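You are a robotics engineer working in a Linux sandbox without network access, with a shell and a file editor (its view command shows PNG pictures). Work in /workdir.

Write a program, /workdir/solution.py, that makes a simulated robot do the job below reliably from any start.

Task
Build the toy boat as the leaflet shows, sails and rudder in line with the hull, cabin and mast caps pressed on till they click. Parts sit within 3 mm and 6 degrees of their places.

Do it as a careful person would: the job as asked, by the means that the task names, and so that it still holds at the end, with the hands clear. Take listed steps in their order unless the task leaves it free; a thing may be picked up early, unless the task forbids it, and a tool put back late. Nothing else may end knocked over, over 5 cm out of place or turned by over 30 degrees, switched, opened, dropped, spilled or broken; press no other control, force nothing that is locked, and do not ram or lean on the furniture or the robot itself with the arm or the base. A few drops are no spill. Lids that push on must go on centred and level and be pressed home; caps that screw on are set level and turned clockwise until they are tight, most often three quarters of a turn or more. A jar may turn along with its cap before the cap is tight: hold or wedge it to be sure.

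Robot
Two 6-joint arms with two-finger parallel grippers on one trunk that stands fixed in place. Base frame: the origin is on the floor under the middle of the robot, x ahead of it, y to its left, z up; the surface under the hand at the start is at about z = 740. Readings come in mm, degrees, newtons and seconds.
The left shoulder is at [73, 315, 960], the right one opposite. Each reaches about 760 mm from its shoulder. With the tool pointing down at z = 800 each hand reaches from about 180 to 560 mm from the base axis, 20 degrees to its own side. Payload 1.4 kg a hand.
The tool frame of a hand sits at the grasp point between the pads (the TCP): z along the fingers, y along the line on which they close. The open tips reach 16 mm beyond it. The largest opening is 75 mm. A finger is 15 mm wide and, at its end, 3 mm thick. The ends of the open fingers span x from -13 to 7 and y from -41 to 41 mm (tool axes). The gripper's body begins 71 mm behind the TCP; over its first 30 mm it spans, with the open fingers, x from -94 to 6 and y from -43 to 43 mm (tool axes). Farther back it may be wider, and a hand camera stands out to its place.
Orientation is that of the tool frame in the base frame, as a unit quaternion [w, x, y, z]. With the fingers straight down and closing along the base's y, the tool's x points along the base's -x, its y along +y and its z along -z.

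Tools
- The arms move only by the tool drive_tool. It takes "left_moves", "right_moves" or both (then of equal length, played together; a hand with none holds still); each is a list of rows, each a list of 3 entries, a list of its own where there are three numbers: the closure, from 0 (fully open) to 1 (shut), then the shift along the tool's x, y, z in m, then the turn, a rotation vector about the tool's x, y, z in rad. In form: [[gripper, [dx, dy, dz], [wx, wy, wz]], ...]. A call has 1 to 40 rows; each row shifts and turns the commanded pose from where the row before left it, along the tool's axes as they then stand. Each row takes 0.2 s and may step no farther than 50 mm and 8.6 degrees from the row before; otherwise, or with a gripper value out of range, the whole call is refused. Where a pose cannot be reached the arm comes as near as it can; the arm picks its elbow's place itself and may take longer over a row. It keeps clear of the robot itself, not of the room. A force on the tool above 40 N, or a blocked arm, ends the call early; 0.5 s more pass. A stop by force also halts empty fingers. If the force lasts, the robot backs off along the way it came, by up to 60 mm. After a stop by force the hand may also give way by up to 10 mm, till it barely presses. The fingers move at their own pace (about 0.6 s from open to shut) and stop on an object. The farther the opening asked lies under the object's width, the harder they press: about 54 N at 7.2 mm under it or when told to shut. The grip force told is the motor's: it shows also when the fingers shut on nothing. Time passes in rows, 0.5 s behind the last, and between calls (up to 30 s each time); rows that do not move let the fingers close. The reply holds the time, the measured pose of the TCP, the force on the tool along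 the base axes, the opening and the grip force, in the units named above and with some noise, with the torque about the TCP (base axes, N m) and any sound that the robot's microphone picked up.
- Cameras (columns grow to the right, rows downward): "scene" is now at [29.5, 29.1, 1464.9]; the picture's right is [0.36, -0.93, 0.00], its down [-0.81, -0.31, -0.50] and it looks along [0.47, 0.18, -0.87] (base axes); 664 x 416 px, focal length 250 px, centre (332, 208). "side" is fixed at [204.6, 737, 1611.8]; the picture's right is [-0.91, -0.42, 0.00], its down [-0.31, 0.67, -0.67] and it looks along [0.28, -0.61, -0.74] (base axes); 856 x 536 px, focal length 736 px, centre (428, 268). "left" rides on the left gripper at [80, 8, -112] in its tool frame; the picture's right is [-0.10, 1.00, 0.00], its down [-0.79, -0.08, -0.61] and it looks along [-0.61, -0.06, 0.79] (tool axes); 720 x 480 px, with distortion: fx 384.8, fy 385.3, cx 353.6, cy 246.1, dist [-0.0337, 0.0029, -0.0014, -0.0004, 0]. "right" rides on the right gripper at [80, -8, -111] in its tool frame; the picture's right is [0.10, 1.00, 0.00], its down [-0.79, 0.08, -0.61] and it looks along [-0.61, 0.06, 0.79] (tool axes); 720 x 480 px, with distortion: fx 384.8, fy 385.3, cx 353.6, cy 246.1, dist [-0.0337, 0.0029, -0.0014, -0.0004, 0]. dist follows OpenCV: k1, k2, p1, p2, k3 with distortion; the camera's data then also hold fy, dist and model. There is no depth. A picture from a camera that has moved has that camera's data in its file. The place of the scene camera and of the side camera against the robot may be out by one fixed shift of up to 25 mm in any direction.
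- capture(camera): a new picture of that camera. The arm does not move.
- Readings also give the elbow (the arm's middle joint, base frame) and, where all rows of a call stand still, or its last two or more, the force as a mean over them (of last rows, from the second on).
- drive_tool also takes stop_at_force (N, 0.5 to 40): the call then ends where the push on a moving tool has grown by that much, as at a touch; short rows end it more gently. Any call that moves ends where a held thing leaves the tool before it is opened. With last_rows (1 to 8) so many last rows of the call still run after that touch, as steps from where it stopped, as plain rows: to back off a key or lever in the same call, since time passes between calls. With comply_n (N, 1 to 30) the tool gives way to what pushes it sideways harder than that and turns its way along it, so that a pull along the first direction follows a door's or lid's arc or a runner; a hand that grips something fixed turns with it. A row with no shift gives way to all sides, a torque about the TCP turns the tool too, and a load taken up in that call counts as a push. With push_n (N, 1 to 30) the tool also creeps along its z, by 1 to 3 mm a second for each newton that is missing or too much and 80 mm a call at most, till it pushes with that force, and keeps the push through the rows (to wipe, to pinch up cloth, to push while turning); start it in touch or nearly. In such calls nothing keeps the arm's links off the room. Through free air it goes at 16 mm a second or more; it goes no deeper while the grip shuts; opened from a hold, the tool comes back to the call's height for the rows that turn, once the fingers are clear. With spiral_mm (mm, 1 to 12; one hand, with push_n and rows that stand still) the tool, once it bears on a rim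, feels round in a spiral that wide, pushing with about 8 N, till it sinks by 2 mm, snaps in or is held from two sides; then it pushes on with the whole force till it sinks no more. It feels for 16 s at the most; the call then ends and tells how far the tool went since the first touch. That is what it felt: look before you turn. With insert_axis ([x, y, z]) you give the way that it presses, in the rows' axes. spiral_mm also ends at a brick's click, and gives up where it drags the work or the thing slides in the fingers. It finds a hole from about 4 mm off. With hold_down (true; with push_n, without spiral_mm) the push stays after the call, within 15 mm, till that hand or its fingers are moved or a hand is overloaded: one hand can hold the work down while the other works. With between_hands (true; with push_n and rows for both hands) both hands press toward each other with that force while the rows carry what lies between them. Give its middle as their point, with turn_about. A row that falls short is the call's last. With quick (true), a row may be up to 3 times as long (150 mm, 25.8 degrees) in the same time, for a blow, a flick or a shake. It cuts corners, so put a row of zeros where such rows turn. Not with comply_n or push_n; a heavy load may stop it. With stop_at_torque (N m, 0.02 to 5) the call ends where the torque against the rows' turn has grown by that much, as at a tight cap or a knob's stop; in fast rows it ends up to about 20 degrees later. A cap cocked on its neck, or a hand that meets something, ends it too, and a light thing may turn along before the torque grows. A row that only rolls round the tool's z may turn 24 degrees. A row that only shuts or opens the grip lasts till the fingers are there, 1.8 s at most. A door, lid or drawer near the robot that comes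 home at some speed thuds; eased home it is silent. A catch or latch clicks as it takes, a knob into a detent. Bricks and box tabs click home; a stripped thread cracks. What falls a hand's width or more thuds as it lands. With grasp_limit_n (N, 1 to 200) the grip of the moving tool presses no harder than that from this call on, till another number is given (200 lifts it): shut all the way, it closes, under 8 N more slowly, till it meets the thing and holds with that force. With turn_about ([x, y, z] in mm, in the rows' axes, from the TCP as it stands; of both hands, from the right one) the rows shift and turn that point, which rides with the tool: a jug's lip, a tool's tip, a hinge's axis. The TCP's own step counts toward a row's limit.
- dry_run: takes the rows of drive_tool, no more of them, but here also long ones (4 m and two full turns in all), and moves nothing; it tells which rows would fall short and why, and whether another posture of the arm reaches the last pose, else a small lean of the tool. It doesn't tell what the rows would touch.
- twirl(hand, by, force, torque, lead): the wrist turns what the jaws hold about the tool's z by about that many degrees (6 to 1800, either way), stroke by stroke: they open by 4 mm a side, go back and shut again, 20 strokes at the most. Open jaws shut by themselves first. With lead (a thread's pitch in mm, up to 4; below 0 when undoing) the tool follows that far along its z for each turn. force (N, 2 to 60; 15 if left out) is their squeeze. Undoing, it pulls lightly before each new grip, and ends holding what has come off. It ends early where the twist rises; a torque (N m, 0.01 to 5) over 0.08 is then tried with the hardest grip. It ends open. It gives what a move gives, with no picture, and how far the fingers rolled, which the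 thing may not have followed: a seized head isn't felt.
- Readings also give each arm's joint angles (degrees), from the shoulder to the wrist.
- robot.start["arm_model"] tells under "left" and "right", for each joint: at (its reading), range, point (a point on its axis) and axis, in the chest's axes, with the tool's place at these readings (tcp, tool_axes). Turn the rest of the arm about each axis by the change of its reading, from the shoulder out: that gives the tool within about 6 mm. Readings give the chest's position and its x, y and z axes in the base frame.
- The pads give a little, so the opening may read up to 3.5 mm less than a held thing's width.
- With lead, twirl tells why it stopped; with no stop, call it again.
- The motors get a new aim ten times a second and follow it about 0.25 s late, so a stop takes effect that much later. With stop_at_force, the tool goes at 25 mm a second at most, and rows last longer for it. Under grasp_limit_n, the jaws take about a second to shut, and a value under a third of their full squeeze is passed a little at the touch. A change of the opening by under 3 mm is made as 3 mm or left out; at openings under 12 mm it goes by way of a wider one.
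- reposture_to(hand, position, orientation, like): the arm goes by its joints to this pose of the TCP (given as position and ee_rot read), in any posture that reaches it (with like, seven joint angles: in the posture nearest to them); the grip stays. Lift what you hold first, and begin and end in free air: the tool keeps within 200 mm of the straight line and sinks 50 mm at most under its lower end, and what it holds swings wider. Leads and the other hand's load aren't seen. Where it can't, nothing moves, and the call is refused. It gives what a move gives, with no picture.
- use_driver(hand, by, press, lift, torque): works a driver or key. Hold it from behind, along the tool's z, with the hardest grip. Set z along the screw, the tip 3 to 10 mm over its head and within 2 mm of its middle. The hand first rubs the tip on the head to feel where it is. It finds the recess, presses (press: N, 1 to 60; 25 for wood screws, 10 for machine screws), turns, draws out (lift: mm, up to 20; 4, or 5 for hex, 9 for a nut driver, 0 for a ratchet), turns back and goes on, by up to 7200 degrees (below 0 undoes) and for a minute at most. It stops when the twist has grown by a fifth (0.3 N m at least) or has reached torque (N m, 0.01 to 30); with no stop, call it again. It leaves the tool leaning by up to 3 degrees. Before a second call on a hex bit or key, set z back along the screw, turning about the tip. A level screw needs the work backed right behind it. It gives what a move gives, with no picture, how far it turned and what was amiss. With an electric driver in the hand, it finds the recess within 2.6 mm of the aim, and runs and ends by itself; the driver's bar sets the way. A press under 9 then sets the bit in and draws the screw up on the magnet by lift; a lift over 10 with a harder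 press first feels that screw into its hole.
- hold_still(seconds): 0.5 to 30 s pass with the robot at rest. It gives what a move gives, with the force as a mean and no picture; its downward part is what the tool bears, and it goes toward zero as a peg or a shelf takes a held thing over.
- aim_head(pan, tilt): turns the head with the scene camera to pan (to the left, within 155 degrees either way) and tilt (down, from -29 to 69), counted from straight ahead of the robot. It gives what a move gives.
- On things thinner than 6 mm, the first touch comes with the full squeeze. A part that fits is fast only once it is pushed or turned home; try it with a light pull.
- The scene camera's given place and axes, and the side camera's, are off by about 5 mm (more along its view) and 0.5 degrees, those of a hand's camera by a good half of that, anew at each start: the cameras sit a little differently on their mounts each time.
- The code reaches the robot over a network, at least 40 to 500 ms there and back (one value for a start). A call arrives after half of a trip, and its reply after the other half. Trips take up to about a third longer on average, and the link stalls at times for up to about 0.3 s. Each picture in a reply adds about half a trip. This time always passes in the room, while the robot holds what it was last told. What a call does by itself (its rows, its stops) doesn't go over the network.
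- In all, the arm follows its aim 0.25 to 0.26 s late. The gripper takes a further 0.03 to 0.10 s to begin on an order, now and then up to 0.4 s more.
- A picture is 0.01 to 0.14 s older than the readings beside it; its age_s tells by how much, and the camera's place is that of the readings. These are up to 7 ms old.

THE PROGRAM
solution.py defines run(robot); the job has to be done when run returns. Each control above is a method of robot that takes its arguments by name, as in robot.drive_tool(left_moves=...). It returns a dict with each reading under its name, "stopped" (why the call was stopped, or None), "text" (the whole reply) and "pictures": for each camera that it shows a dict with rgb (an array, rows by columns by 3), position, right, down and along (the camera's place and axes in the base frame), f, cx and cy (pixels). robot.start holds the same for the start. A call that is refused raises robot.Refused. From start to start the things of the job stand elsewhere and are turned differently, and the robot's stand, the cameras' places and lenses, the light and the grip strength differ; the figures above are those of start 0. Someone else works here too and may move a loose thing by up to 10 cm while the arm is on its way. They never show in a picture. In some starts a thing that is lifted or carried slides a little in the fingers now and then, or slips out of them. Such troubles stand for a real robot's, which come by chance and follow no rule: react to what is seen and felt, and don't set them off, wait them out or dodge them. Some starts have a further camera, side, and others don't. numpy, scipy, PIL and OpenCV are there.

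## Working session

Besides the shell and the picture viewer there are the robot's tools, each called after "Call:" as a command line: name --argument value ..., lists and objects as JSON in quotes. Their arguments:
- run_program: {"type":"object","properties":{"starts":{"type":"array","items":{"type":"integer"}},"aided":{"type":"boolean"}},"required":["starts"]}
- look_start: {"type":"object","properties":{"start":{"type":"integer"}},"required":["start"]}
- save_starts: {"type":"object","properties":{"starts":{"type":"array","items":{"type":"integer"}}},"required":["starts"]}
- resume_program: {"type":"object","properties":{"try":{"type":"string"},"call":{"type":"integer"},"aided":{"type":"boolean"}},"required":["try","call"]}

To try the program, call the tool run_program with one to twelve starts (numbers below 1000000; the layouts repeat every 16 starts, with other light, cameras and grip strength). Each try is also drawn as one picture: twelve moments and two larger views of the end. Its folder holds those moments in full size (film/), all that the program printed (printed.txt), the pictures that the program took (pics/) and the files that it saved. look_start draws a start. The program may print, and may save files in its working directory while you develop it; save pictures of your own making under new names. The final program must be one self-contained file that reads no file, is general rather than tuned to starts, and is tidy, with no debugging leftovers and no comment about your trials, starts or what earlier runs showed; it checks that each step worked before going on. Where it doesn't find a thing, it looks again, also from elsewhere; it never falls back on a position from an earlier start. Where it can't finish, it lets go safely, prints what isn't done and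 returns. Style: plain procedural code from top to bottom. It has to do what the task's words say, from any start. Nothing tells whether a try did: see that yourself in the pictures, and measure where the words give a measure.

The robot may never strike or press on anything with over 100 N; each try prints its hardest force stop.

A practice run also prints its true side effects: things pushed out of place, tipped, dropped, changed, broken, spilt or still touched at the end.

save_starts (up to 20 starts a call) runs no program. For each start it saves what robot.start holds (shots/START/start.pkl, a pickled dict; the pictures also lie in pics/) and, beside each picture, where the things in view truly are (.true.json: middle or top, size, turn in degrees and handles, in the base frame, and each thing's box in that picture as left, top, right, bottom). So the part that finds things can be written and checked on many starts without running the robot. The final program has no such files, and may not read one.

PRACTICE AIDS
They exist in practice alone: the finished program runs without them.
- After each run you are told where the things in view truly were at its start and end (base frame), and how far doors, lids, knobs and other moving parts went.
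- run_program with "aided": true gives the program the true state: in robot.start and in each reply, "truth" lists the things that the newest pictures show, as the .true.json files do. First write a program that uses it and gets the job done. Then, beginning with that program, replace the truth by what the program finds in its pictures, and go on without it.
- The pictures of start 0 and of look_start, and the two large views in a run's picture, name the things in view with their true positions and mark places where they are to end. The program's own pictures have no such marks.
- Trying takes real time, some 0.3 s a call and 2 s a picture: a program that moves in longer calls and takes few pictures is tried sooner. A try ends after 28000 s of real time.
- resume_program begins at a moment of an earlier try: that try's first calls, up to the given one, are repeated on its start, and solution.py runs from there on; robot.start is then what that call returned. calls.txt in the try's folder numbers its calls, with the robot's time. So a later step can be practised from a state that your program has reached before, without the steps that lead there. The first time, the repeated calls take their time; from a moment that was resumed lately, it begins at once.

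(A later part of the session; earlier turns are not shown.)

```bash
cd /workdir; cat src/c_fit.py src/d_arm.py
```

```text
# ---------------------------------------------------------------- frames, and how well they are known

BELIEF = Bag(frames=[], cover=np.zeros((0, 0)))


def frame(T, parent=None, shape=None, name=""):
    """A pose relative to a parent, which may carry a shape. Pictures correct it once it is loosened."""
    return Bag(T=T.copy(), parent=parent, shape=shape, name=name, slots=None, pivot=np.eye(4))


def stir(f, mm, degrees):
    """A frame may have moved by about so much, along and about the axes of its pivot."""
    BELIEF.cover[f.slots, f.slots] += np.r_[np.broadcast_to(mm, 3), np.broadcast_to(degrees, 3)] ** 2.0


def fade(f, share):
    BELIEF.cover[f.slots] *= share
    BELIEF.cover[:, f.slots] *= share


def loosen(f, mm, degrees, pivot=np.eye(4)):
    """Forget what was known of a frame, but that it is within about so much of where it is now, in the pivot's axes."""
    if f.slots is None:
        f.slots = len(BELIEF.cover) + np.arange(6)
        BELIEF.frames.append(f)
        BELIEF.cover = np.pad(BELIEF.cover, (0, 6))
    f.pivot = pivot
    fade(f, 0)
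    stir(f, mm, degrees)
    return f


def remember():
    return [f.T for f in BELIEF.frames], BELIEF.cover.copy()


def recall(memory):
    for f, T in zip(BELIEF.frames, memory[0]):
        f.T = T
    n = len(memory[1])
    BELIEF.cover[:n], BELIEF.cover[:, :n] = 0, 0
    BELIEF.cover[:n, :n] = memory[1]


def world(f):
    return f.T if f.parent is None else world(f.parent) @ f.T


def lineage(f):
    return [] if f is None else [f] + lineage(f.parent)


def correct(poses, error):
    for f, T, move in zip(BELIEF.frames, poses, twist(error.reshape(-1, 6))):
        f.T = T @ f.pivot @ move @ inv(f.pivot)


def influence(f, other):
    """How the errors of all frames shift and turn a frame against another one, in the frame's own axes."""
    G, back = np.zeros((6, len(BELIEF.cover))), inv(world(f))
    for sign, chain in ((1, lineage(f)), (-1, lineage(other))):
        for link in chain:
            if link.slots is not None:
                T = back @ world(link) @ link.pivot
                G[:3, link.slots[:3]] += sign * T[:3, :3]
                G[3:, link.slots[3:]] += sign * T[:3, :3]
                G[:3, link.slots[3:]] += sign * np.radians(np.cross(T[:3, 3], T[:3, :3].T)).T
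    return G


def doubt(f, other=None):
    """The spread of a frame's place (mm) and turn (degrees) against another one, along its own axes."""
    G = influence(f, other)
    return np.sqrt(np.maximum(np.diag(G @ BELIEF.cover @ G.T), 0))


# ---------------------------------------------------------------- fitting shapes to pictures

MODEL_ERROR = np.array([0.12, 0.12, 0.15, 0.12, 0.12, 0.12])


def to_pixels(view, xy):
    """From points on the camera's plane z = 1 to pixels, with the lens's distortion."""
    k1, k2, p1, p2, k3 = view.dist
    x, y = xy[..., 0], xy[..., 1]
    r2 = np.minimum(x * x + y * y, 2.5)
    k = 1 + r2 * (k1 + r2 * (k2 + r2 * k3))
    return np.stack([view.cx + view.fx * (x * k + 2 * p1 * x * y + p2 * (r2 + 2 * x * x)),
                     view.cy + view.fy * (y * k + p1 * (r2 + 2 * y * y) + 2 * p2 * x * y)], -1)


def to_plane(view, pixels):
    K = np.array([[view.fx, 0, view.cx], [0, view.fy, view.cy], [0, 0, 1]])
    return cv2.undistortPoints(np.asarray(pixels, float).reshape(-1, 1, 2), K, view.dist).reshape(-1, 2)


def project(view, points):
    p = apply(inv(world(view.eye)), points)
    return to_pixels(view, p[..., :2] / np.maximum(p[..., 2:], 1.0))


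def inside(view, pixels, margin=2):
    h, w = view.rgb.shape[:2]
    return ((pixels >= margin) & (pixels <= np.array([w, h]) - 1 - margin)).all(-1)


def sample(image, pixels):
    flat = pixels.reshape(-1, 2).astype(np.float32)
    flat = np.vstack([flat, np.zeros((-len(flat) % 1000, 2), np.float32)]).reshape(-1, 1000, 2)
    out = cv2.remap(image, flat, None, cv2.INTER_LINEAR, borderMode=cv2.BORDER_REPLICATE)
    return out.reshape(-1, *image.shape[2:])[:pixels.size // 2].reshape(pixels.shape[:-1] + image.shape[2:])


def cast(view, bodies, xy):
    """For each ray of the camera, the depth, paint and owner (index in bodies) of the first solid hit."""
    rays = np.c_[xy, np.ones(len(xy))]
    depth, paint, owner = np.full(len(xy), np.inf), np.zeros(len(xy), int), np.full(len(xy), -1)
    eye = world(view.eye)
    for i, body in enumerate(bodies):
        T = inv(world(body)) @ eye
        origin, d = T[:3, 3], rays @ T[:3, :3].T
        ways = unit(d)
        for s in body.shape:
            c = s.centre - origin
            near = np.flatnonzero(ways @ c > np.sqrt(c @ c - s.radius ** 2) if c @ c > s.radius ** 2 else depth)
            if len(near) == 0:
                continue
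            slope = d[near] @ s.normal.T
            t = (s.reach - s.normal @ origin) / np.where(np.abs(slope) < 1e-9, 1e-9, slope)
            enter = np.where(slope < 0, t, -np.inf).max(1)
            hit = (enter < np.where(slope >= 0, t, np.inf).min(1)) & (enter > 0) & (enter < depth[near])
            depth[near[hit]], paint[near[hit]], owner[near[hit]] = enter[hit], PAINT[s.paint], i
    return depth, paint, owner


def outline(view, body, bodies, spacing=4.0):
    """Points on the visible outline of a body's solids, with the paints expected on either side."""
    T = inv(world(view.eye)) @ world(body)
    origin = inv(T)[:3, 3]
    found = []
    for number, s in enumerate(body.shape):
        if not s.weight:
            continue
        front = s.normal @ origin > s.offset
        e = s.edges[front[s.edges[:, 2]] != front[s.edges[:, 3]]]
        v = apply(T, s.v)
        e = e[(v[e[:, 0], 2] > 15) & (v[e[:, 1], 2] > 15)]
        if len(e) == 0:
            continue
        xy = v[:, :2] / np.maximum(v[:, 2:], 15)
        way = xy[e[:, 1]] - xy[e[:, 0]]
        length = np.minimum(np.linalg.norm(way, axis=1) * view.fx, 1500)
        total = np.cumsum(length)
        at = np.arange(spacing / 2, total[-1], spacing)
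        k = np.searchsorted(total, at)
        t = 1 - (total[k] - at) / length[k]
        normal = unit(way[k] @ [[0, 1], [-1, 0]])
        normal *= np.sign(((xy[e[k, 0]] - xy.mean(0)) * normal).sum(1))[:, None]
        found.append(np.c_[s.v[e[k, 0]] * (1 - t[:, None]) + s.v[e[k, 1]] * t[:, None], normal,
                           np.tile([PAINT[s.paint], s.weight, number], (len(k), 1)), e[k, :2], t])
    rows = np.vstack(found) if found else np.zeros((0, 11))
    p = apply(T, rows[:, :3])
    xy = p[:, :2] / p[:, 2:]
    keep = inside(view, to_pixels(view, xy), 4)
    rows, p, xy = rows[keep], p[keep], xy[keep]
    step = rows[:, 3:5] / view.fx
    depth, paint, owner = (a.reshape(4, -1) for a in
                           cast(view, bodies, np.vstack([xy + k * step for k in (-0.15, 0.7, -2.0, 2.5)])))
    me = [b is body for b in bodies].index(True)
    keep = ((paint[0] == rows[:, 5]) & (owner[0] == me) & (depth[0] > p[:, 2] - 6) & (depth[1] > p[:, 2] - 3)
            & (paint[2] == paint[0]) & (paint[3] == paint[1]) & (paint[0] != paint[1]))
    rows = rows[keep]
    return Bag(view=view, body=body, point=rows[:, :3], normal=rows[:, 3:5], xy=xy[keep], weight=rows[:, 6],
               inner=paint[0, keep], outer=paint[1, keep], source=rows[:, 7:])


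def tones(rgb):
    """Brightness (log) and two hue coordinates of colours that are scaled so that the table is 1."""
    total = rgb.sum(-1) + 0.24
    return np.stack([np.log(total / 3), (rgb[..., 0] - rgb[..., 1]) / total, (rgb[..., 1] - rgb[..., 2]) / total], -1)


def unlike(tone, paint):
    """Squared distance of tones from those of a paint, in its own spreads."""
    return ((((tone - TONE_MEAN[paint])[..., None, :] @ TONE_WHITEN[paint])[..., 0, :]) ** 2).sum(-1)


def edge_scores(o, reach):
    """How well each place along the normals of an outline looks like the edge that is expected."""
    s = np.arange(-reach - 4, reach + 4.01, 0.5)
    line = o.xy[:, None] + s[:, None] * o.normal[:, None] / o.view.fx
    across = (o.normal @ [[0, 1], [-1, 0]])[:, None] / o.view.fx
    rgb = sum(sample(o.view.rgb, to_pixels(o.view, line + k * across)) for k in (-1, 0, 1)) / 3
    inner, outer = (rgb[:, 3:-13] + rgb[:, 4:-12]) / 2, (rgb[:, 12:-4] + rgb[:, 13:-3]) / 2
    slope = np.linalg.norm(rgb[:, 9:-7] + rgb[:, 10:-6] - rgb[:, 7:-9] - rgb[:, 6:-10], axis=-1) / 2
    a, b = tones(inner), tones(outer)
    A, B = o.inner[:, None], o.outer[:, None]
    aa, bb = unlike(a, A), unlike(b, B)
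    order = unlike(b, A) - aa + unlike(a, B) - bb
    fits = 1 / (1 + (aa / 10) ** 2) / np.where(B == 0, 1 + np.minimum(bb / 20, 1.5), 1 + (bb / 10) ** 2)
    level = (inner + outer).mean(-1) / 2 + 0.3
    return s[8:-8], slope, fits * np.clip(0.4 + order / 10, 0, 1) * np.tanh(slope / level / 0.15)


def find_edges(o, reach):
    """Pick the edge for each point of an outline: its offset in pixels and how sure it is."""
    s, slope, score = edge_scores(o, reach)
    peak = (slope[:, 1:-1] >= slope[:, :-2]) & (slope[:, 1:-1] > slope[:, 2:])
    rank = peak * score[:, 1:-1] * np.sqrt(slope[:, 1:-1]) * np.exp(-0.7 * (s[1:-1] / reach) ** 2)
    k, i = rank.argmax(1) + 1, np.arange(len(rank))
    a, b, c = slope[i, k - 1], slope[i, k], slope[i, k + 1]
    o.shift = s[k] + 0.25 * np.clip((c - a) / np.maximum(2 * b - a - c, 1e-6), -1, 1)
    o.sure = score[i, k] * (rank.max(1) > 0)
    o.goal = (o.xy * o.normal).sum(1) + o.shift / o.view.fx


def residuals(o):
    """Pixel distances of an outline's points from their edges, and how a move of the body changes them."""
    T = inv(world(o.view.eye)) @ world(o.body)
    p = apply(T, o.point)
    along = (p[:, :2] * o.normal).sum(1) / p[:, 2]
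    g = (np.c_[o.normal, -along] * o.view.fx / p[:, 2:]) @ T[:3, :3]
    return (along - o.goal) * o.view.fx, np.c_[g, np.radians(np.cross(o.point, g))]


def fit(jobs, reaches=(10, 6, 3, 2)):
    """Correct the frames till the outlines of the bodies lie on the edges in the pictures.

    Each job is (view, bodies to fit, all bodies that may show). Returns the outlines.
    """
    before, P = remember()
    error, seen = np.zeros(len(P)), []
    for reach in reaches:
        lines = [outline(view, body, shown, 3.0 if reach < 5 else 5.0) for view, fitted, shown in jobs for body in fitted]
        seen = [o for o in lines if len(o.point)]
        if not seen:
            return seen
        for o in seen:
            find_edges(o, reach)
        G = np.vstack([influence(o.body, o.view.eye) for o in seen])
        for scale in np.array([0.6, 0.35, 0.2, 0.15]) * reach + 0.3:
            H, b = np.zeros((len(G), len(G))), np.zeros(len(G))
            for i, o in enumerate(seen):
                o.miss, J = residuals(o)
                w = o.weight * o.sure / (1 + (o.miss / scale) ** 2) ** 2 / (scale + 0.4) ** 2
                own, k = J.T @ (J * w[:, None]), slice(6 * i, 6 * i + 6)
                damp = np.linalg.inv(np.eye(6) + own * MODEL_ERROR ** 2)
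                H[k, k], b[k] = damp @ own, damp @ J.T @ (o.miss * w)
            gain = P @ G.T @ np.linalg.inv(np.eye(len(G)) + H @ G @ P @ G.T)
            error = gain @ (H @ G @ error - b)
            correct(before, error)
    P = P - gain @ H @ G @ P
    BELIEF.cover = (P + P.T) / 2
    return seen


def support(lines, bodies):
    """How many of the bodies' outline points lie on an edge, and their share of those in view."""
    mine = [o for o in lines if o.body in bodies]
    good = sum(o.weight @ ((np.abs(o.miss) < 1.2) & (o.sure > 0.12)) for o in mine)
    return good, good / max(sum(o.weight.sum() for o in mine), 1)


def likeness(view, paint):
    """A picture of how much each pixel looks like a paint rather than like the table or the fingers."""
    if paint not in view.maps:
        if "tone" not in view.maps:
            view.maps["tone"] = tones(cv2.GaussianBlur(view.rgb, (0, 0), 0.8))
            view.maps["plain"] = np.minimum(*(unlike(view.maps["tone"], PAINT[p]) for p in ("table", "finger")))
        d = unlike(view.maps["tone"], paint)
        view.maps[paint] = (np.clip(0.5 + (view.maps["plain"] - d) / 8, 0, 1) / (1 + (d / 14) ** 2)).astype(np.float32)
    return view.maps[paint]


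def rate(view, bodies, shown, moves, gap=3.0):
    """How well the bodies' colours match the picture after each of these moves (in the camera's frame)."""
    score, count = np.zeros(len(moves)), 0
    for body in bodies:
        o = outline(view, body, shown, 4.0)
        p = apply(inv(world(view.eye)) @ world(body), o.point)
        step = np.c_[o.normal, np.zeros(len(p))] * p[:, 2:] * gap / view.fx
        thin = np.arange(len(p)) % (1 + len(p) // 150) == 0
        for paint in set(o.inner) - {PAINT["dark"]}:
            k = thin & (o.inner == paint)
            if not k.any():
                continue
            for sign in (-1, 1):
                q = (p[k] + sign * step[k]) @ moves[:, :3, :3].transpose(0, 2, 1) + moves[:, None, :3, 3]
                pixels = to_pixels(view, q[..., :2] / np.maximum(q[..., 2:], 1))
                score -= sign * (sample(likeness(view, paint), pixels) * inside(view, pixels)).sum(1)
            count += k.sum()
    return score / max(count, 1)


def turn_roughly(view, bodies, shown, degrees):
    """Turn a camera that may be out by so many degrees till the bodies lie on their colours."""
    turns = grid([0], [0], [0], span(degrees, 0.8), span(degrees, 0.8), span(degrees, 3.0))
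    best = -turns[rate(view, bodies, shown, twist(turns), 4.0).argmax()]
    G, (poses, P) = influence(view.eye, None), remember()
    correct(poses, P @ G.T @ np.linalg.solve(G @ P @ G.T + np.diag([9, 9, 9, 0.1, 0.1, 0.5]), best))
# ---------------------------------------------------------------- the arms

LOW, HIGH = np.array([-145, -80, 30, -82, 12, -114.0]), np.array([160, 110, 168, 82, 168, 114.0])
LINKS = np.array([(0, 0, 0), (20, 0, 0), (0, 0, 264), (245, 0, 60), (0, 0, -74), (0, 0, 0)], float)
ZERO = np.array([0, 0, 90, 90, 90, 0.0])
DOWN = np.diag([-1.0, 1.0, -1.0])
FLANGE = pose(DOWN @ (44, 0, 166.3), DOWN)
WIDE = 75.0


def make_arm(robot, name, side):
    """An arm as a chain of frames, with one for each error that lies between its readings and the truth."""
    arm = Bag(name=name, side=side, closure=0.0, held=None, joints=[], slacks=[], balance=130.0,
              axes=np.array([(0, 0, -side), (0, 1, 0), (0, 1, 0), (0, 1, 0), (side, 0, 0), (0, 0, side)], float),
              stand=pose(np.round(robot.start["chest position"], -1) + (60, side * 300, 0)))
    arm.base = link = loosen(frame(arm.stand), 8, 0.7)
    for axis, spread in zip(arm.axes, (1, 1.5, 1.5, 3, 3, 3)):
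        arm.joints.append(frame(pose(), link))
        link = loosen(frame(pose(), arm.joints[-1]), 0, np.abs(axis) * spread)
        arm.slacks.append(link)
    arm.tool = loosen(frame(FLANGE, link), 0.8, 0.15)
    arm.fingers = [frame(pose(), arm.tool, finger_shape(sign, sign == side), "finger") for sign in (1, -1)]
    arm.hand = arm.fingers + [frame(pose(), arm.tool, PALM, "palm")]
    arm.limbs = [frame(pose(), parent, shape, "limb") for parent, shape in
                 ((arm.tool, CAMERA), (arm.slacks[3], WRIST), (arm.slacks[2], FOREARM), (arm.slacks[1], UPPER_ARM))]
    take_readings(arm, robot.start)
    camera = camera_pose(robot.start["pictures"][name])
    arm.mount = pose((80, side * 7.9, -111.5), (inv(arm.reading) @ camera)[:3, :3])
    arm.skew = pose((arm.reading @ arm.mount - camera)[:3, 3])
    arm.eye = loosen(frame(arm.mount, arm.tool), 2.5, 0.2)
    return arm


def camera_pose(picture):
    axes = np.stack([picture["right"], picture["down"], picture["along"]], 1)
    return pose(picture["position"], Rotation.from_matrix(axes).as_matrix())


def take_readings(arm, reply):
    w, x, y, z = reply[arm.name + "_ee_rot"]
    set_reading(arm, pose(reply[arm.name + "_position"], Rotation.from_quat([x, y, z, w]).as_matrix()))
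    arm.opening, arm.force = reply[arm.name + "_opening"], np.array(reply[arm.name + "_contact_force"])
    for finger, sign in zip(arm.fingers, (1, -1)):
        finger.T = pose((0, sign * arm.opening / 2, 0))


def set_reading(arm, T):
    arm.reading, arm.q = T, solve(arm, inv(arm.stand) @ T)
    for joint, step in zip(arm.joints, steps(arm, arm.q)):
        joint.T = step


def steps(arm, q):
    return pose(LINKS, rot((q - ZERO)[..., None] * arm.axes))


def chain(arm, q, true=True):
    """The poses of the six joints and of the tool at these joint readings: truly, or as they would be read."""
    T, poses, step = arm.base.T if true else arm.stand, [], steps(arm, q)
    for i, slack in enumerate(arm.slacks):
        T = T @ step[..., i, :, :] @ (slack.T if true else pose())
        poses.append(T)
    return np.stack(poses + [T @ (arm.tool.T if true else FLANGE)], -3)


def solve(arm, T):
    """Joint angles for tool poses against the arm's stand; beyond its reach the elbow comes out straight."""
    mirror = np.diag([1.0, -arm.side, 1.0, 1.0])
    T = mirror @ T @ inv(FLANGE) @ mirror
    first = np.arctan2(T[..., 1, 3], T[..., 0, 3])
    R = rot(np.degrees(first)[..., None] * -UP) @ T[..., :3, :3]
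    lean = np.arctan2(R[..., 0, 2], R[..., 2, 2])
    x, z = np.hypot(T[..., 0, 3], T[..., 1, 3]) + 74 * np.sin(lean) - 20, T[..., 2, 3] + 74 * np.cos(lean)
    upper, fore = 264, np.hypot(245, 60)
    bend = np.arccos(np.clip((x * x + z * z - upper ** 2 - fore ** 2) / (2 * upper * fore), -1, 1))
    second = np.arctan2(x, z) - np.arctan2(fore * np.sin(bend), upper + fore * np.cos(bend))
    third = bend + np.arctan2(60, 245)
    return np.degrees(np.stack([first, second, third, lean + np.pi - second - third,
                                np.arccos(np.clip(-R[..., 1, 2], -1, 1)), -np.arctan2(R[..., 1, 0], R[..., 1, 1])], -1))


def joints_for(arm, T):
    """The joint readings at which the tool truly has these poses."""
    slack = np.array([rotvec(f.T) @ axis for f, axis in zip(arm.slacks, arm.axes)])
    return solve(arm, inv(arm.base.T) @ T @ inv(arm.tool.T) @ FLANGE) - slack


def leeway(q):
    """By how many degrees the tightest joint stays inside its range."""
    return np.minimum(q - LOW, HIGH - q).min(-1)


def aimed(p, heading, pitch=0.0):
    """A tool pose: the fingers point down, leaning by pitch toward the heading, and close across it."""
    R = rot(np.multiply.outer(heading, UP)) @ rot(np.multiply.outer(pitch, (0, -1.0, 0))) @ DOWN
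    return pose(p, R)


def rows_through(arm, poses):
    """Rows that take the tool from the first of these poses through the others."""
    moves = untwist(inv(poses[:-1]) @ poses[1:])
    return [[arm.closure, (d[:3] / 1000).tolist(), np.radians(d[3:]).tolist()] for d in moves]


def still(arm, count):
    return [[arm.closure, [0, 0, 0], [0, 0, 0]]] * count


def apart(A, B):
    """How far two poses differ, in mm, with a degree counted as 2 mm."""
    return np.linalg.norm(untwist(inv(A) @ B) * (1, 1, 1, 2, 2, 2), axis=-1)


def shake(arm, moved):
    """The play in the joints settles anew with every move."""
    share = np.exp(-moved / 80) * (0.85 if moved > 0.7 else 0.99)
    arm.tool.T = FLANGE @ twist(share * untwist(inv(FLANGE) @ arm.tool.T))
    fade(arm.tool, share)
    stir(arm.tool, 0.8 * np.sqrt(1 - share ** 2), 0.15 * np.sqrt(1 - share ** 2))


def drive(cell, moves, **options):
    """Play rows on one or both arms and take in the readings."""
    count = max(len(rows) for rows in moves.values())
    for first in range(0, count, 40):
        reply = cell.robot.drive_tool(**{arm.name + "_moves": (rows + still(arm, count - len(rows)))[first:first + 40]
                                         for arm, rows in moves.items()}, **options)
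        cell.clicked |= "snap" in reply["text"] or "click" in reply["text"]
        for arm in cell.arms:
            before = arm.reading
            take_readings(arm, reply)
            shake(arm, apart(before, arm.reading))
        if reply["stopped"]:
            break
    return reply
```

```bash
cd /workdir; cat src/e_plan.py src/f_look.py
```

```text
# ---------------------------------------------------------------- moving clear of things

PARKED = np.array([-62, 0, 98, 72, 90, 0.0])
ROOMY, ARM_MARGIN = 14.0, 28.0


def skin(shape, spacing):
    """Points on the surface of a shape, about so far apart."""
    points = []
    for s in shape:
        p = grid(*(np.linspace(a, b, 2 + int((b - a) / spacing)) for a, b in zip(s.v.min(0), s.v.max(0))))
        p = p[np.abs((p @ s.normal.T - s.reach).max(1)) < 0.6 * spacing]
        for _ in range(3):
            d = p @ s.normal.T - s.reach
            p = p - s.normal[d.argmax(1)] * d.max(1)[:, None]
        points += [s.v[::1 + len(s.v) // 12], p]
    points = np.vstack(points)
    return points[np.unique(np.round(points / (0.7 * spacing)), axis=0, return_index=True)[1]]


FINGER_SKIN = np.vstack([skin(finger_shape(1, False)[:2], 5), skin(finger_shape(1, False)[2:], 13)])
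LIMB_SKINS = [(6, skin(PALM, 20), 6), (6, skin(CAMERA, 14), 5), (3, skin(WRIST, 40), 14), (2, skin(FOREARM, 50), 18)]


def gaps(points, padding, bodies):
    """For each set of points, how far it stays from each of the bodies and, last, from the table."""
    flat, pad = np.ascontiguousarray(points.reshape(-1, 3).T), np.broadcast_to(padding, points.shape[1])
    table = np.full((len(points), len(bodies) + 1), 99.0)
    table[:, -1] = (points[..., 2] - pad).min(1) - TABLE
    for column, body in zip(table.T, bodies):
        T, margin = world(body), ARM_MARGIN * (body.name in ("finger", "palm", "limb"))
        corners, near = apply(T, np.vstack([s.v for s in body.shape])).T, 55 + margin
        close = np.flatnonzero(((flat > corners.min(1)[:, None] - near) & (flat < corners.max(1)[:, None] + near)).all(0))
        p, gap = T[:3, :3].T @ (flat[:, close] - T[:3, 3:]), np.full(len(close), 99.0 + margin)
        for s in body.shape if len(close) else ():
            rough = np.maximum(s.v.min(0)[:, None] - p, p - s.v.max(0)[:, None]).max(0)
            k = np.flatnonzero(rough < np.minimum(gap, near))
            gap[k] = np.minimum(gap[k], np.maximum(rough[k], (s.normal @ p[:, k] - s.reach[:, None]).max(0)))
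        np.minimum.at(column, close // len(pad), gap - margin - pad[close % len(pad)])
    return table


def arm_gaps(arm, q, opening, bodies, load=None):
    """How far an arm, with the points of a load in its hand, stays from the bodies at each of these postures."""
    poses = chain(arm, q)
    finger = FINGER_SKIN + (0, opening / 2, 0)
    pieces = LIMB_SKINS + [(6, np.vstack([finger, finger * (1, -1, 1)]), 0)] + [(6, load, 0)] * (load is not None)
    return gaps(np.concatenate([apply(poses[:, link], points) for link, points, _ in pieces], 1),
                np.concatenate([np.full(len(points), pad) for _, points, pad in pieces]), bodies)


def load_of(arm):
    return apply(arm.held.T, skin(arm.held.shape, 10)) if arm.held else None


def other(cell, arm):
    return cell.arms[arm is cell.arms[0]]


def obstacles(cell, arm=None):
    """The room and the things in it; for an arm, also the other arm, but not what it holds."""
    bodies = [cell.room] + [t for t in cell.things if t.known and not (arm and arm.tool in lineage(t))]
    return bodies + (other(cell, arm).hand + other(cell, arm).limbs if arm else [])


def ghost(arm, tool):
    """The bodies of an arm as they would stand with the tool at this pose."""
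    poses = chain(arm, joints_for(arm, tool))
    shapes = (6, PALM + CAMERA + arm.fingers[0].shape + arm.fingers[1].shape), (3, WRIST), (2, FOREARM), (1, UPPER_ARM)
    return [frame(poses[link], None, shape, "limb") for link, shape in shapes]


def raised(T, mm):
    return pose(np.multiply.outer(mm, UP)) @ T


def stations(arm, way, pace=1.0):
    """Postures along a way through the given ones, one for each row, starting and ending gently."""
    q = np.vstack([np.linspace(a, b, 8, endpoint=False) for a, b in zip(way[:-1], way[1:])] + [way[-1]])
    tools = chain(arm, q)[:, -1]
    moves = untwist(inv(tools[:-1]) @ tools[1:])
    lengths = np.max([np.linalg.norm(moves[:, :3], axis=1) / 32, np.linalg.norm(moves[:, 3:], axis=1) / 6,
                      np.abs(np.diff(q, axis=0)).max(1) / 7], 0) + 1e-4
    marks, count = np.r_[0, np.cumsum(lengths)], 3 + int(lengths.sum() / pace)
    speed = np.minimum(np.minimum(np.arange(count), np.arange(count)[::-1]) + 1, 3)
    at = np.r_[0, np.cumsum(speed)] / speed.sum() * marks[-1]
    return np.stack([np.interp(at, marks, column) for column in q.T], 1)


def find_way(cell, arm, goal):
    """The shortest of a number of ways from the arm's posture to another that keeps clear of all things."""
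    load, opening = load_of(arm), max(arm.opening, WIDE * (1 - arm.closure))
    bodies, ends = obstacles(cell, arm), np.array([arm.q, goal])
    end_gaps, tools = arm_gaps(arm, ends, opening, bodies, load), chain(arm, ends)[:, -1]
    heights = tools[:, 2, 3]
    ways = [ends]
    for level in heights.max() + np.array([0, 35, 80, 130, 190]):
        for back in (0, 12):
            vias = np.clip(joints_for(arm, raised(tools, level - heights)) + np.array([0, -back, back, 0, 0, 0]), LOW, HIGH)
            ways += [np.vstack([arm.q, vias[k], goal]) for k in ([0], [1], [0, 1])]
    chance = np.random.default_rng(0)
    for _ in range(60):
        vias = np.clip(ends + chance.normal((0, -15, 0, 5, 0, 0), (15, 12, 18, 20, 15, 20), (2, 6)), LOW, HIGH)
        ways.append(np.vstack([arm.q, vias, goal]))
    for way in sorted(ways, key=lambda w: len(stations(arm, w))):
        q = stations(arm, way, 0.4)
        travelled = np.linalg.norm(chain(arm, q)[:, None, -1, :3, 3] - tools[:, :3, 3], axis=-1)
        needed = np.minimum((end_gaps - 1.5 + 0.15 * travelled[..., None]).min(1), ROOMY)
        if (arm_gaps(arm, q, opening, bodies, load) >= needed).all():
            return way
    return None


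def follow(cell, arm, q, **options):
    """Drive an arm through postures."""
    reply = drive(cell, {arm: rows_through(arm, chain(arm, q, False)[:, -1])}, **options)
    if arm.held and arm.opening < arm.way.width - 4.5:
        thing, arm.held = arm.held, None
        lose(thing)
        raise Trouble(f"the {thing.name} slipped from the fingers")
    return reply


def travel(cell, arm, goal):
    """Take an arm to a posture, round whatever is in the way."""
    for _ in range(3):
        if np.abs(goal - arm.q).max() < 2.5:
            return
        way = find_way(cell, arm, goal)
        if way is None:
            break
        reply = follow(cell, arm, stations(arm, way))
        note("travel", arm, goal, way, reply)
    if np.abs(goal - arm.q).max() > 8:
        raise Trouble(f"the {arm.name} arm has no free way")


def slide(cell, arm, goal, pace=20.0, **options):
    """Move the tool straight toward a pose. Returns the robot's reply."""
    now = world(arm.tool)
    move = untwist(inv(now) @ goal)
    count = 1 + int(max(np.linalg.norm(move[:3]) / pace, np.linalg.norm(move[3:]) / 4))
    return follow(cell, arm, joints_for(arm, now @ twist(np.linspace(0, move, count + 1))), **options)


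def reach(cell, arm, goal, within=2.5, tries=3):
    """Move the tool straight to a pose and make up for what it falls short."""
    for _ in range(tries):
        if apart(world(arm.tool), goal) > within:
            slide(cell, arm, goal)


def back_off(cell):
    """Draw the hands straight up till they and what they hold are clear of all things."""
    for arm in cell.arms:
        tools = raised(world(arm.tool), np.arange(0, 160, 10))
        q = joints_for(arm, tools)
        gap = arm_gaps(arm, q, arm.opening, obstacles(cell, arm), load_of(arm)).min(1)
        enough = np.r_[(gap[:-1] > ROOMY) | (leeway(q[1:]) < -3), True].argmax()
        if enough:
            slide(cell, arm, tools[enough], pace=8)


def set_opening(cell, arm, opening, **options):
    arm.closure = float(np.clip(1 - opening / WIDE, 0, 1))
    return drive(cell, {arm: still(arm, 1)}, **options)


def vantages(cell, arm, spot, distances=(260, 320, 390), lowest=0.0, heading=None, across=None, pitch=35, avoid=()):
    """Postures, the best first, from which an arm's camera sees a spot: on a heading, or across another."""
    options = grid(range(-180, 180, 15), range(-10, 66, 15), distances)
    T = aimed(np.zeros(3), options[:, 0], options[:, 1])
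    T[:, :3, 3] = spot - apply(T, arm.mount[None, :3, 3])[:, 0] - options[:, 2:] * (T[:, :3, :3] @ (-0.4, 0, 0.917))
    q = joints_for(arm, T)
    cost = ((options[:, 1] - pitch) / 35) ** 2 + options[:, 2] / 200 + 2 / np.maximum(leeway(q), 1)
    if heading is not None:
        cost += (wrap(options[:, 0] - heading) / 40) ** 2
    if across is not None:
        cost += 4 * np.cos(np.radians(options[:, 0] - across)) ** 2
    order = [i for i in np.argsort(cost) if leeway(q[i]) > 0 and T[i, 2, 3] > lowest][:200]
    bodies = obstacles(cell, arm)
    for i in order:
        if arm_gaps(arm, q[i:i + 1], WIDE, bodies + list(avoid)).min() > 26:
            eye = frame(T[i] @ arm.mount)
            p = apply(inv(eye.T), spot + grid([-7, 7], [-7, 7], [-4, 12]))
            if (cast(Bag(eye=eye), bodies, p[:, :2] / p[:, 2:])[0] > p[:, 2] - 35).mean() > 0.8:
                yield q[i]


def go_look(cell, arm, spot, **wishes):
    """Take an arm to where its camera sees a spot. Returns whether there is such a place."""
    for q, _ in zip(vantages(cell, arm, spot, **wishes), range(4)):
        if find_way(cell, arm, q) is not None:
            arm.closure *= bool(arm.held)
            travel(cell, arm, q)
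            return True
    return False
# ---------------------------------------------------------------- looking

TABLE_AREA = np.array([[225.0, -680.0], [715.0, 700.0]])


def make_view(picture, eye, camera):
    """A picture with its camera's data, its colours scaled so that the table is a plain grey of 1."""
    view = Bag(rgb=picture["rgb"].astype(np.float32), fx=picture["f"], fy=picture.get("fy", picture["f"]),
               cx=picture["cx"], cy=picture["cy"], dist=np.array(picture.get("dist", [0] * 5), float), eye=eye, maps={})
    pixels = project(view, grid(range(260, 720, 15), range(-560, 600, 15), [TABLE]))
    colours = sample(view.rgb, pixels)[inside(view, pixels)]
    grey = colours[(colours.min(1) > 0.75 * colours.max(1)) & (colours.min(1) > 65)]
    if len(grey) > 30:
        camera.balance = np.median(grey, 0)
    view.rgb /= camera.balance
    return view


def snap(cell, arm):
    picture = cell.robot.capture(camera=arm.name)["pictures"][arm.name]
    set_reading(arm, arm.skew @ camera_pose(picture) @ inv(arm.mount))
    return make_view(picture, arm.eye, arm)


def snap_scene(cell):
    picture = cell.robot.capture(camera="scene")["pictures"]["scene"]
    cell.head.eye.T = camera_pose(picture)
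    return make_view(picture, loosen(cell.head.eye, 3, 0.4), cell.head)


def family(cell, thing):
    """A thing and all that sits on it."""
    return [t for t in cell.things if thing in lineage(t)]


def in_sight(cell, view):
    """All that may show in a picture."""
    bodies = [t for t in cell.things if t.known]
    for arm in cell.arms:
        bodies += arm.hand + arm.limbs * (view.eye is not arm.eye)
    return bodies


def reaches_for(view, bodies):
    """How far to search for edges, round by round, given how well the bodies' places are known."""
    pixels = max(np.linalg.norm(doubt(body, view.eye) * np.r_[1, 1, 1, np.full(3, size_of(body) / 70)]) * view.fx
                 / np.linalg.norm(world(body)[:3, 3] - world(view.eye)[:3, 3]) for body in bodies)
    return [reach for reach in (20, 14, 10) if reach < 2.2 * pixels] + [6, 4, 2]


def size_of(body):
    return max(np.linalg.norm(s.v, axis=1).max() for s in body.shape)


def on_table(thing, T, mm, degrees):
    """Note that a thing stands about here on the table."""
    thing.parent, thing.T, thing.known = None, T, True
    upright = np.abs(T[2, :3]) > 0.9
    loosen(thing, np.where(upright, 0.2, mm), np.where(upright, degrees, 0.1))


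def sweep(cell, view, thing, area, rest):
    """Poses within an area of the table at which a thing, resting in this way, matches the colours."""
    bodies, was = family(cell, thing), (thing.parent, thing.T)
    thing.parent, thing.T = None, rest
    corners = np.vstack([apply(world(b), s.v) for b in bodies for s in b.shape])
    level, radius = TABLE + min(0.7 * corners[:, 2].max(), 40), np.linalg.norm(corners, axis=1).max()
    step = np.clip(radius / 14, 2.0, 6.0)
    pad = int(1.5 * radius / step) + 4
    xs, ys = (np.arange(area[0, i] - pad * step, area[1, i] + pad * step, step) for i in (0, 1))
    cells = grid(xs, ys, [level])
    pixels, p = project(view, cells), apply(inv(world(view.eye)), cells)
    rays, seen = p[:, :2] / np.maximum(p[:, 2:], 1), inside(view, pixels) & (p[:, 2] > 20)
    hidden = cast(view, [b for b in in_sight(cell, view) if b not in bodies and b.name != "limb"], rays[seen])[0]
    seen[seen] = hidden > p[seen, 2] - 12
    paints = {PAINT[s.paint] for b in bodies for s in b.shape} - {PAINT["dark"]}
    maps = {k: (sample(likeness(view, k), pixels) * seen).reshape(len(xs), -1) for k in paints}
    rays, seen, found = rays.reshape(len(xs), -1, 2), seen.reshape(len(xs), -1), []
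    tiles = [np.array_split(np.arange(pad, len(a) - pad), 1 + int((len(a) - 2 * pad) * step / 260)) for a in (xs, ys)]
    turn = 360 if thing.period == 0 and rest[2, 2] > 0.9 else 10 if radius > 60 else 15
    for rows, columns in ((r, c) for r in tiles[0] for c in tiles[1]):
        window = np.s_[rows[0] - pad:rows[-1] + pad + 1, columns[0] - pad:columns[-1] + pad + 1]
        if not any(m[window].max() > 0.4 for m in maps.values()):
            continue
        i, j = rows[len(rows) // 2], columns[len(columns) // 2]
        for yaw in range(0, thing.period if thing.period and rest[2, 2] > 0.9 else 360, turn):
            thing.T = placed(xs[i], ys[j], TABLE, yaw) @ rest
            paint = cast(view, bodies, rays[i - pad:i + pad + 1, j - pad:j + pad + 1].reshape(-1, 2))[1].reshape(2 * pad + 1, -1)
            score = 0
            for k in paints:
                mask = (paint == k).astype(np.uint8)
                ring = cv2.dilate(mask, np.ones((7, 7), np.uint8)) * (paint == 0)
                if mask.any():
                    kernel = (mask - ring * min(mask.sum() / max(ring.sum(), 1), 2.0)) / (paint > 0).sum()
                    score = score + cv2.matchTemplate(maps[k][window], kernel.astype(np.float32), cv2.TM_CCORR)
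            if np.ndim(score):
                peaks = (score == cv2.dilate(score, np.ones((7, 7), np.uint8))) & (score > 0.15)
                found += [(score[a, b], placed(xs[rows[a]], ys[columns[b]], TABLE, yaw) @ rest) for a, b in np.argwhere(peaks)]
    thing.parent, thing.T = was
    best = []
    for score, T in sorted(found, key=lambda entry: -entry[0]):
        if len(best) < 4 and score > 0.6 * (best[0][0] if best else 0) and all(apart(T, other) > 50 for _, other in best):
            best.append((score, T))
    return best


def seek(cell, view, thing, area=TABLE_AREA, rests=(pose(),)):
    """Search a picture for a thing on the table. Returns whether it was found."""
    bodies, memory, best = family(cell, thing), remember(), None
    for body in bodies:
        body.known = True
    shown = in_sight(cell, view)
    for score, T in [entry for rest in rests for entry in sweep(cell, view, thing, area, rest)]:
        on_table(thing, T, 5, 8)
        lines = fit([(view, bodies, shown)], (10, 6, 4, 2) if size_of(thing) > 60 else (5, 3, 2))
        good, share = support(lines, bodies)
        note("seek", thing, score, good, share, view, lines)
        alone = all(np.linalg.norm(world(t)[:3, 3] - thing.T[:3, 3]) > 15 for t in cell.things if t.known and t not in bodies)
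        if alone and good >= 12 and share > 0.72 and (best is None or share + score > best[0]):
            best = share + score, remember()
        recall(memory)
    if best:
        recall(best[1])
    for body in bodies:
        body.known = best is not None
    return best is not None


def match(cell, views, things):
    """Fit these things, with all that sits on them, in all the pictures at once."""
    bodies = [body for thing in things for body in family(cell, thing) if body.known]
    lines = fit([(view, bodies, in_sight(cell, view)) for view in views],
                max((reaches_for(view, bodies) for view in views), key=len))
    note("look", views, lines, bodies)
    return lines


def belied(lines, thing):
    """Whether the pictures show that a thing is not where it is thought to be."""
    good, share = support(lines, [thing])
    expected = sum(o.weight.sum() for o in lines if o.body is thing)
    return expected >= 12 and share < (0.5 if thing.parent else 0.66)


def regain(cell, views, thing):
    """Find how a thing has slid and swung between the fingers."""
    moves = thing.pivot @ twist(grid(span(15, 3), [0], span(24, 3), [0], span(60, 4), [0])) @ inv(thing.pivot)
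    score = 0
    for view in views:
        T = inv(world(view.eye)) @ world(thing)
        score = score + rate(view, [thing], in_sight(cell, view), T @ moves @ inv(T), 2.0)
    tool_axes = thing.T @ thing.pivot
    thing.T = thing.T @ moves[score.argmax()]
    loosen(thing, (3, 0.5, 3), (1.5, 4, 1.5), inv(thing.T) @ tool_axes)


def study(cell, views, things):
    """Fit things on the table or in a hand, and find anew those that have moved. Returns the outlines."""
    memory = remember()
    lines = match(cell, views, things)
    amiss = [thing for thing in things if belied(lines, thing)]
    if not amiss:
        return lines
    recall(memory)
    for thing in amiss:
        was = thing.T
        if thing.parent:
            regain(cell, views, thing)
        elif not any(seek(cell, view, thing, was[:2, 3] + [[-130], [130]], [resting(was)]) for view in views):
            raise Trouble(f"the {thing.name} is not where it was")
        elif np.linalg.norm((thing.T - was)[:3, 3]) > 12 or thing.period and apart(thing.T, was) > 20:
            raise Trouble(f"the {thing.name} has been moved")
    return match(cell, views, things)


def resting(T):
    """The way in which a thing at this pose rests on the table."""
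    level = T[:2, :3][:, np.abs(T[2, :3]).argmin()]
    return placed(0, 0, -TABLE, -np.degrees(np.arctan2(level[1], level[0]))) @ placed(*-T[:2, 3], 0) @ T


def look(cell, arms, things):
    return study(cell, [snap(cell, arm) for arm in arms], things)


def seen_on(cell, arms, thing, base, poses):
    """Whether these arms' cameras show a thing at one of these poses on another thing. If so, it is noted there."""
    views, memory, was = [snap(cell, arm) for arm in arms], remember(), (thing.parent, thing.known)
    thing.parent, thing.known, scores = base, True, []
    for thing.T in poses:
        scores.append(sum(rate(view, [thing], in_sight(cell, view), pose()[None])[0] for view in views))
    thing.T = poses[np.argmax(scores)]
    loosen(thing, (1.2, 1.2, 1.5), (1.2, 1.2, 4 * bool(thing.period)))
    good, share = support(study(cell, views, [base]), [thing])
    note("seen on", thing.name, base.name, good, "%.2f" % share)
    if good >= 12 and share > 0.6:
        return True
    recall(memory)
    thing.parent, thing.known = was
    return False


def look_round(cell, spot):
    """Take one arm after the other to places from which it sees a spot, and name it there."""
    for swing in (0, 50, -50):
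        for arm in sorted(cell.arms, key=lambda a: np.linalg.norm(spot - a.stand[:3, 3])):
            travel(cell, other(cell, arm), PARKED)
            if go_look(cell, arm, spot, heading=bearing(arm, spot) + swing):
                yield arm
                break


def lose(thing):
    """Note that a thing is no longer where it was thought to be."""
    thing.parent, thing.T, thing.known = None, world(thing), False


def sight_landmarks(cell, arm, marks):
    """Learn the camera's mount from the open fingers, and the arm's errors from known things. Returns the view."""
    view = snap(cell, arm)
    shown = in_sight(cell, view)
    lines = fit([(view, arm.fingers, shown)], (20, 14, 10, 6, 4, 2) if doubt(arm.eye, arm.tool).max() > 1 else (4, 2))
    note("look", [view], lines, arm.fingers)
    memory = remember()
    for degrees in (min(12.0, 1 + 3 * doubt(arm.eye)[3:].max()), 12.0):
        turn_roughly(view, marks, shown, degrees)
        lines = fit([(view, marks, shown)], (20, 14, 10, 6, 4, 2))
        note("look", [view], lines, marks)
        good, share = support(lines, marks)
        if good > 80 and share > 0.6:
            return view
        recall(memory)
    return None


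def survey(cell):
    """Find all things of the job, and learn by them how far the arms' readings are out."""
    left, right = cell.arms
    for arm in cell.arms:
        arm.closure = 0.0
        travel(cell, arm, PARKED)
    for pan, tilt in ((10, 56), (28, 52), (-15, 58), (5, 46)):
        cell.robot.aim_head(pan=pan, tilt=tilt)
        view = snap_scene(cell)
        if all([thing.known or seek(cell, view, thing) for thing in (cell.block, cell.hull)]):
            break
    else:
        raise Trouble("the hull or the rigging block is not to be seen")
    marks = [cell.hull] + family(cell, cell.block)
    loose = [cell.cabin, cell.ring, cell.ballast] + cell.caps
    for arm, spots in ((left, [cell.block, cell.hull, cell.hull]), (right, [cell.hull] * 3)):
        for thing, swing, pitch in zip(spots, (0, 45, -45), (20, 5, 25)):
            spot = world(thing)[:3, 3] + 40 * UP
            go_look(cell, arm, spot, distances=(330, 400, 470, 560), lowest=985, heading=bearing(arm, spot) + swing, pitch=pitch)
            view = sight_landmarks(cell, arm, marks)
            for part in loose if view else ():
                if not part.known:
                    seek(cell, view, part)
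        travel(cell, arm, PARKED)


def bearing(arm, spot):
    return np.degrees(np.arctan2(*(spot - arm.stand[:3, 3])[1::-1]))


def search(cell, thing):
    """Look for a thing where it was last, then over the whole table."""
    spots = [(560, -330), (340, -330), (600, -50), (360, -20), (600, 200), (340, 200), (520, 500)]
    for spot in [thing.T[:2, 3]] * bool(thing.T[2, 3]) + sorted(spots, key=lambda p: np.linalg.norm(p - thing.T[:2, 3])):
        spot = np.r_[spot, TABLE + 30]
        for arm in sorted(cell.arms, key=lambda a: np.linalg.norm(spot - a.stand[:3, 3])):
            travel(cell, other(cell, arm), PARKED)
            if go_look(cell, arm, spot, distances=(330, 400, 470, 560), lowest=985, heading=bearing(arm, spot), pitch=0):
                if seek(cell, snap(cell, arm), thing, rests=thing.rests):
                    return
    raise Trouble(f"the {thing.name} is not to be seen")
```

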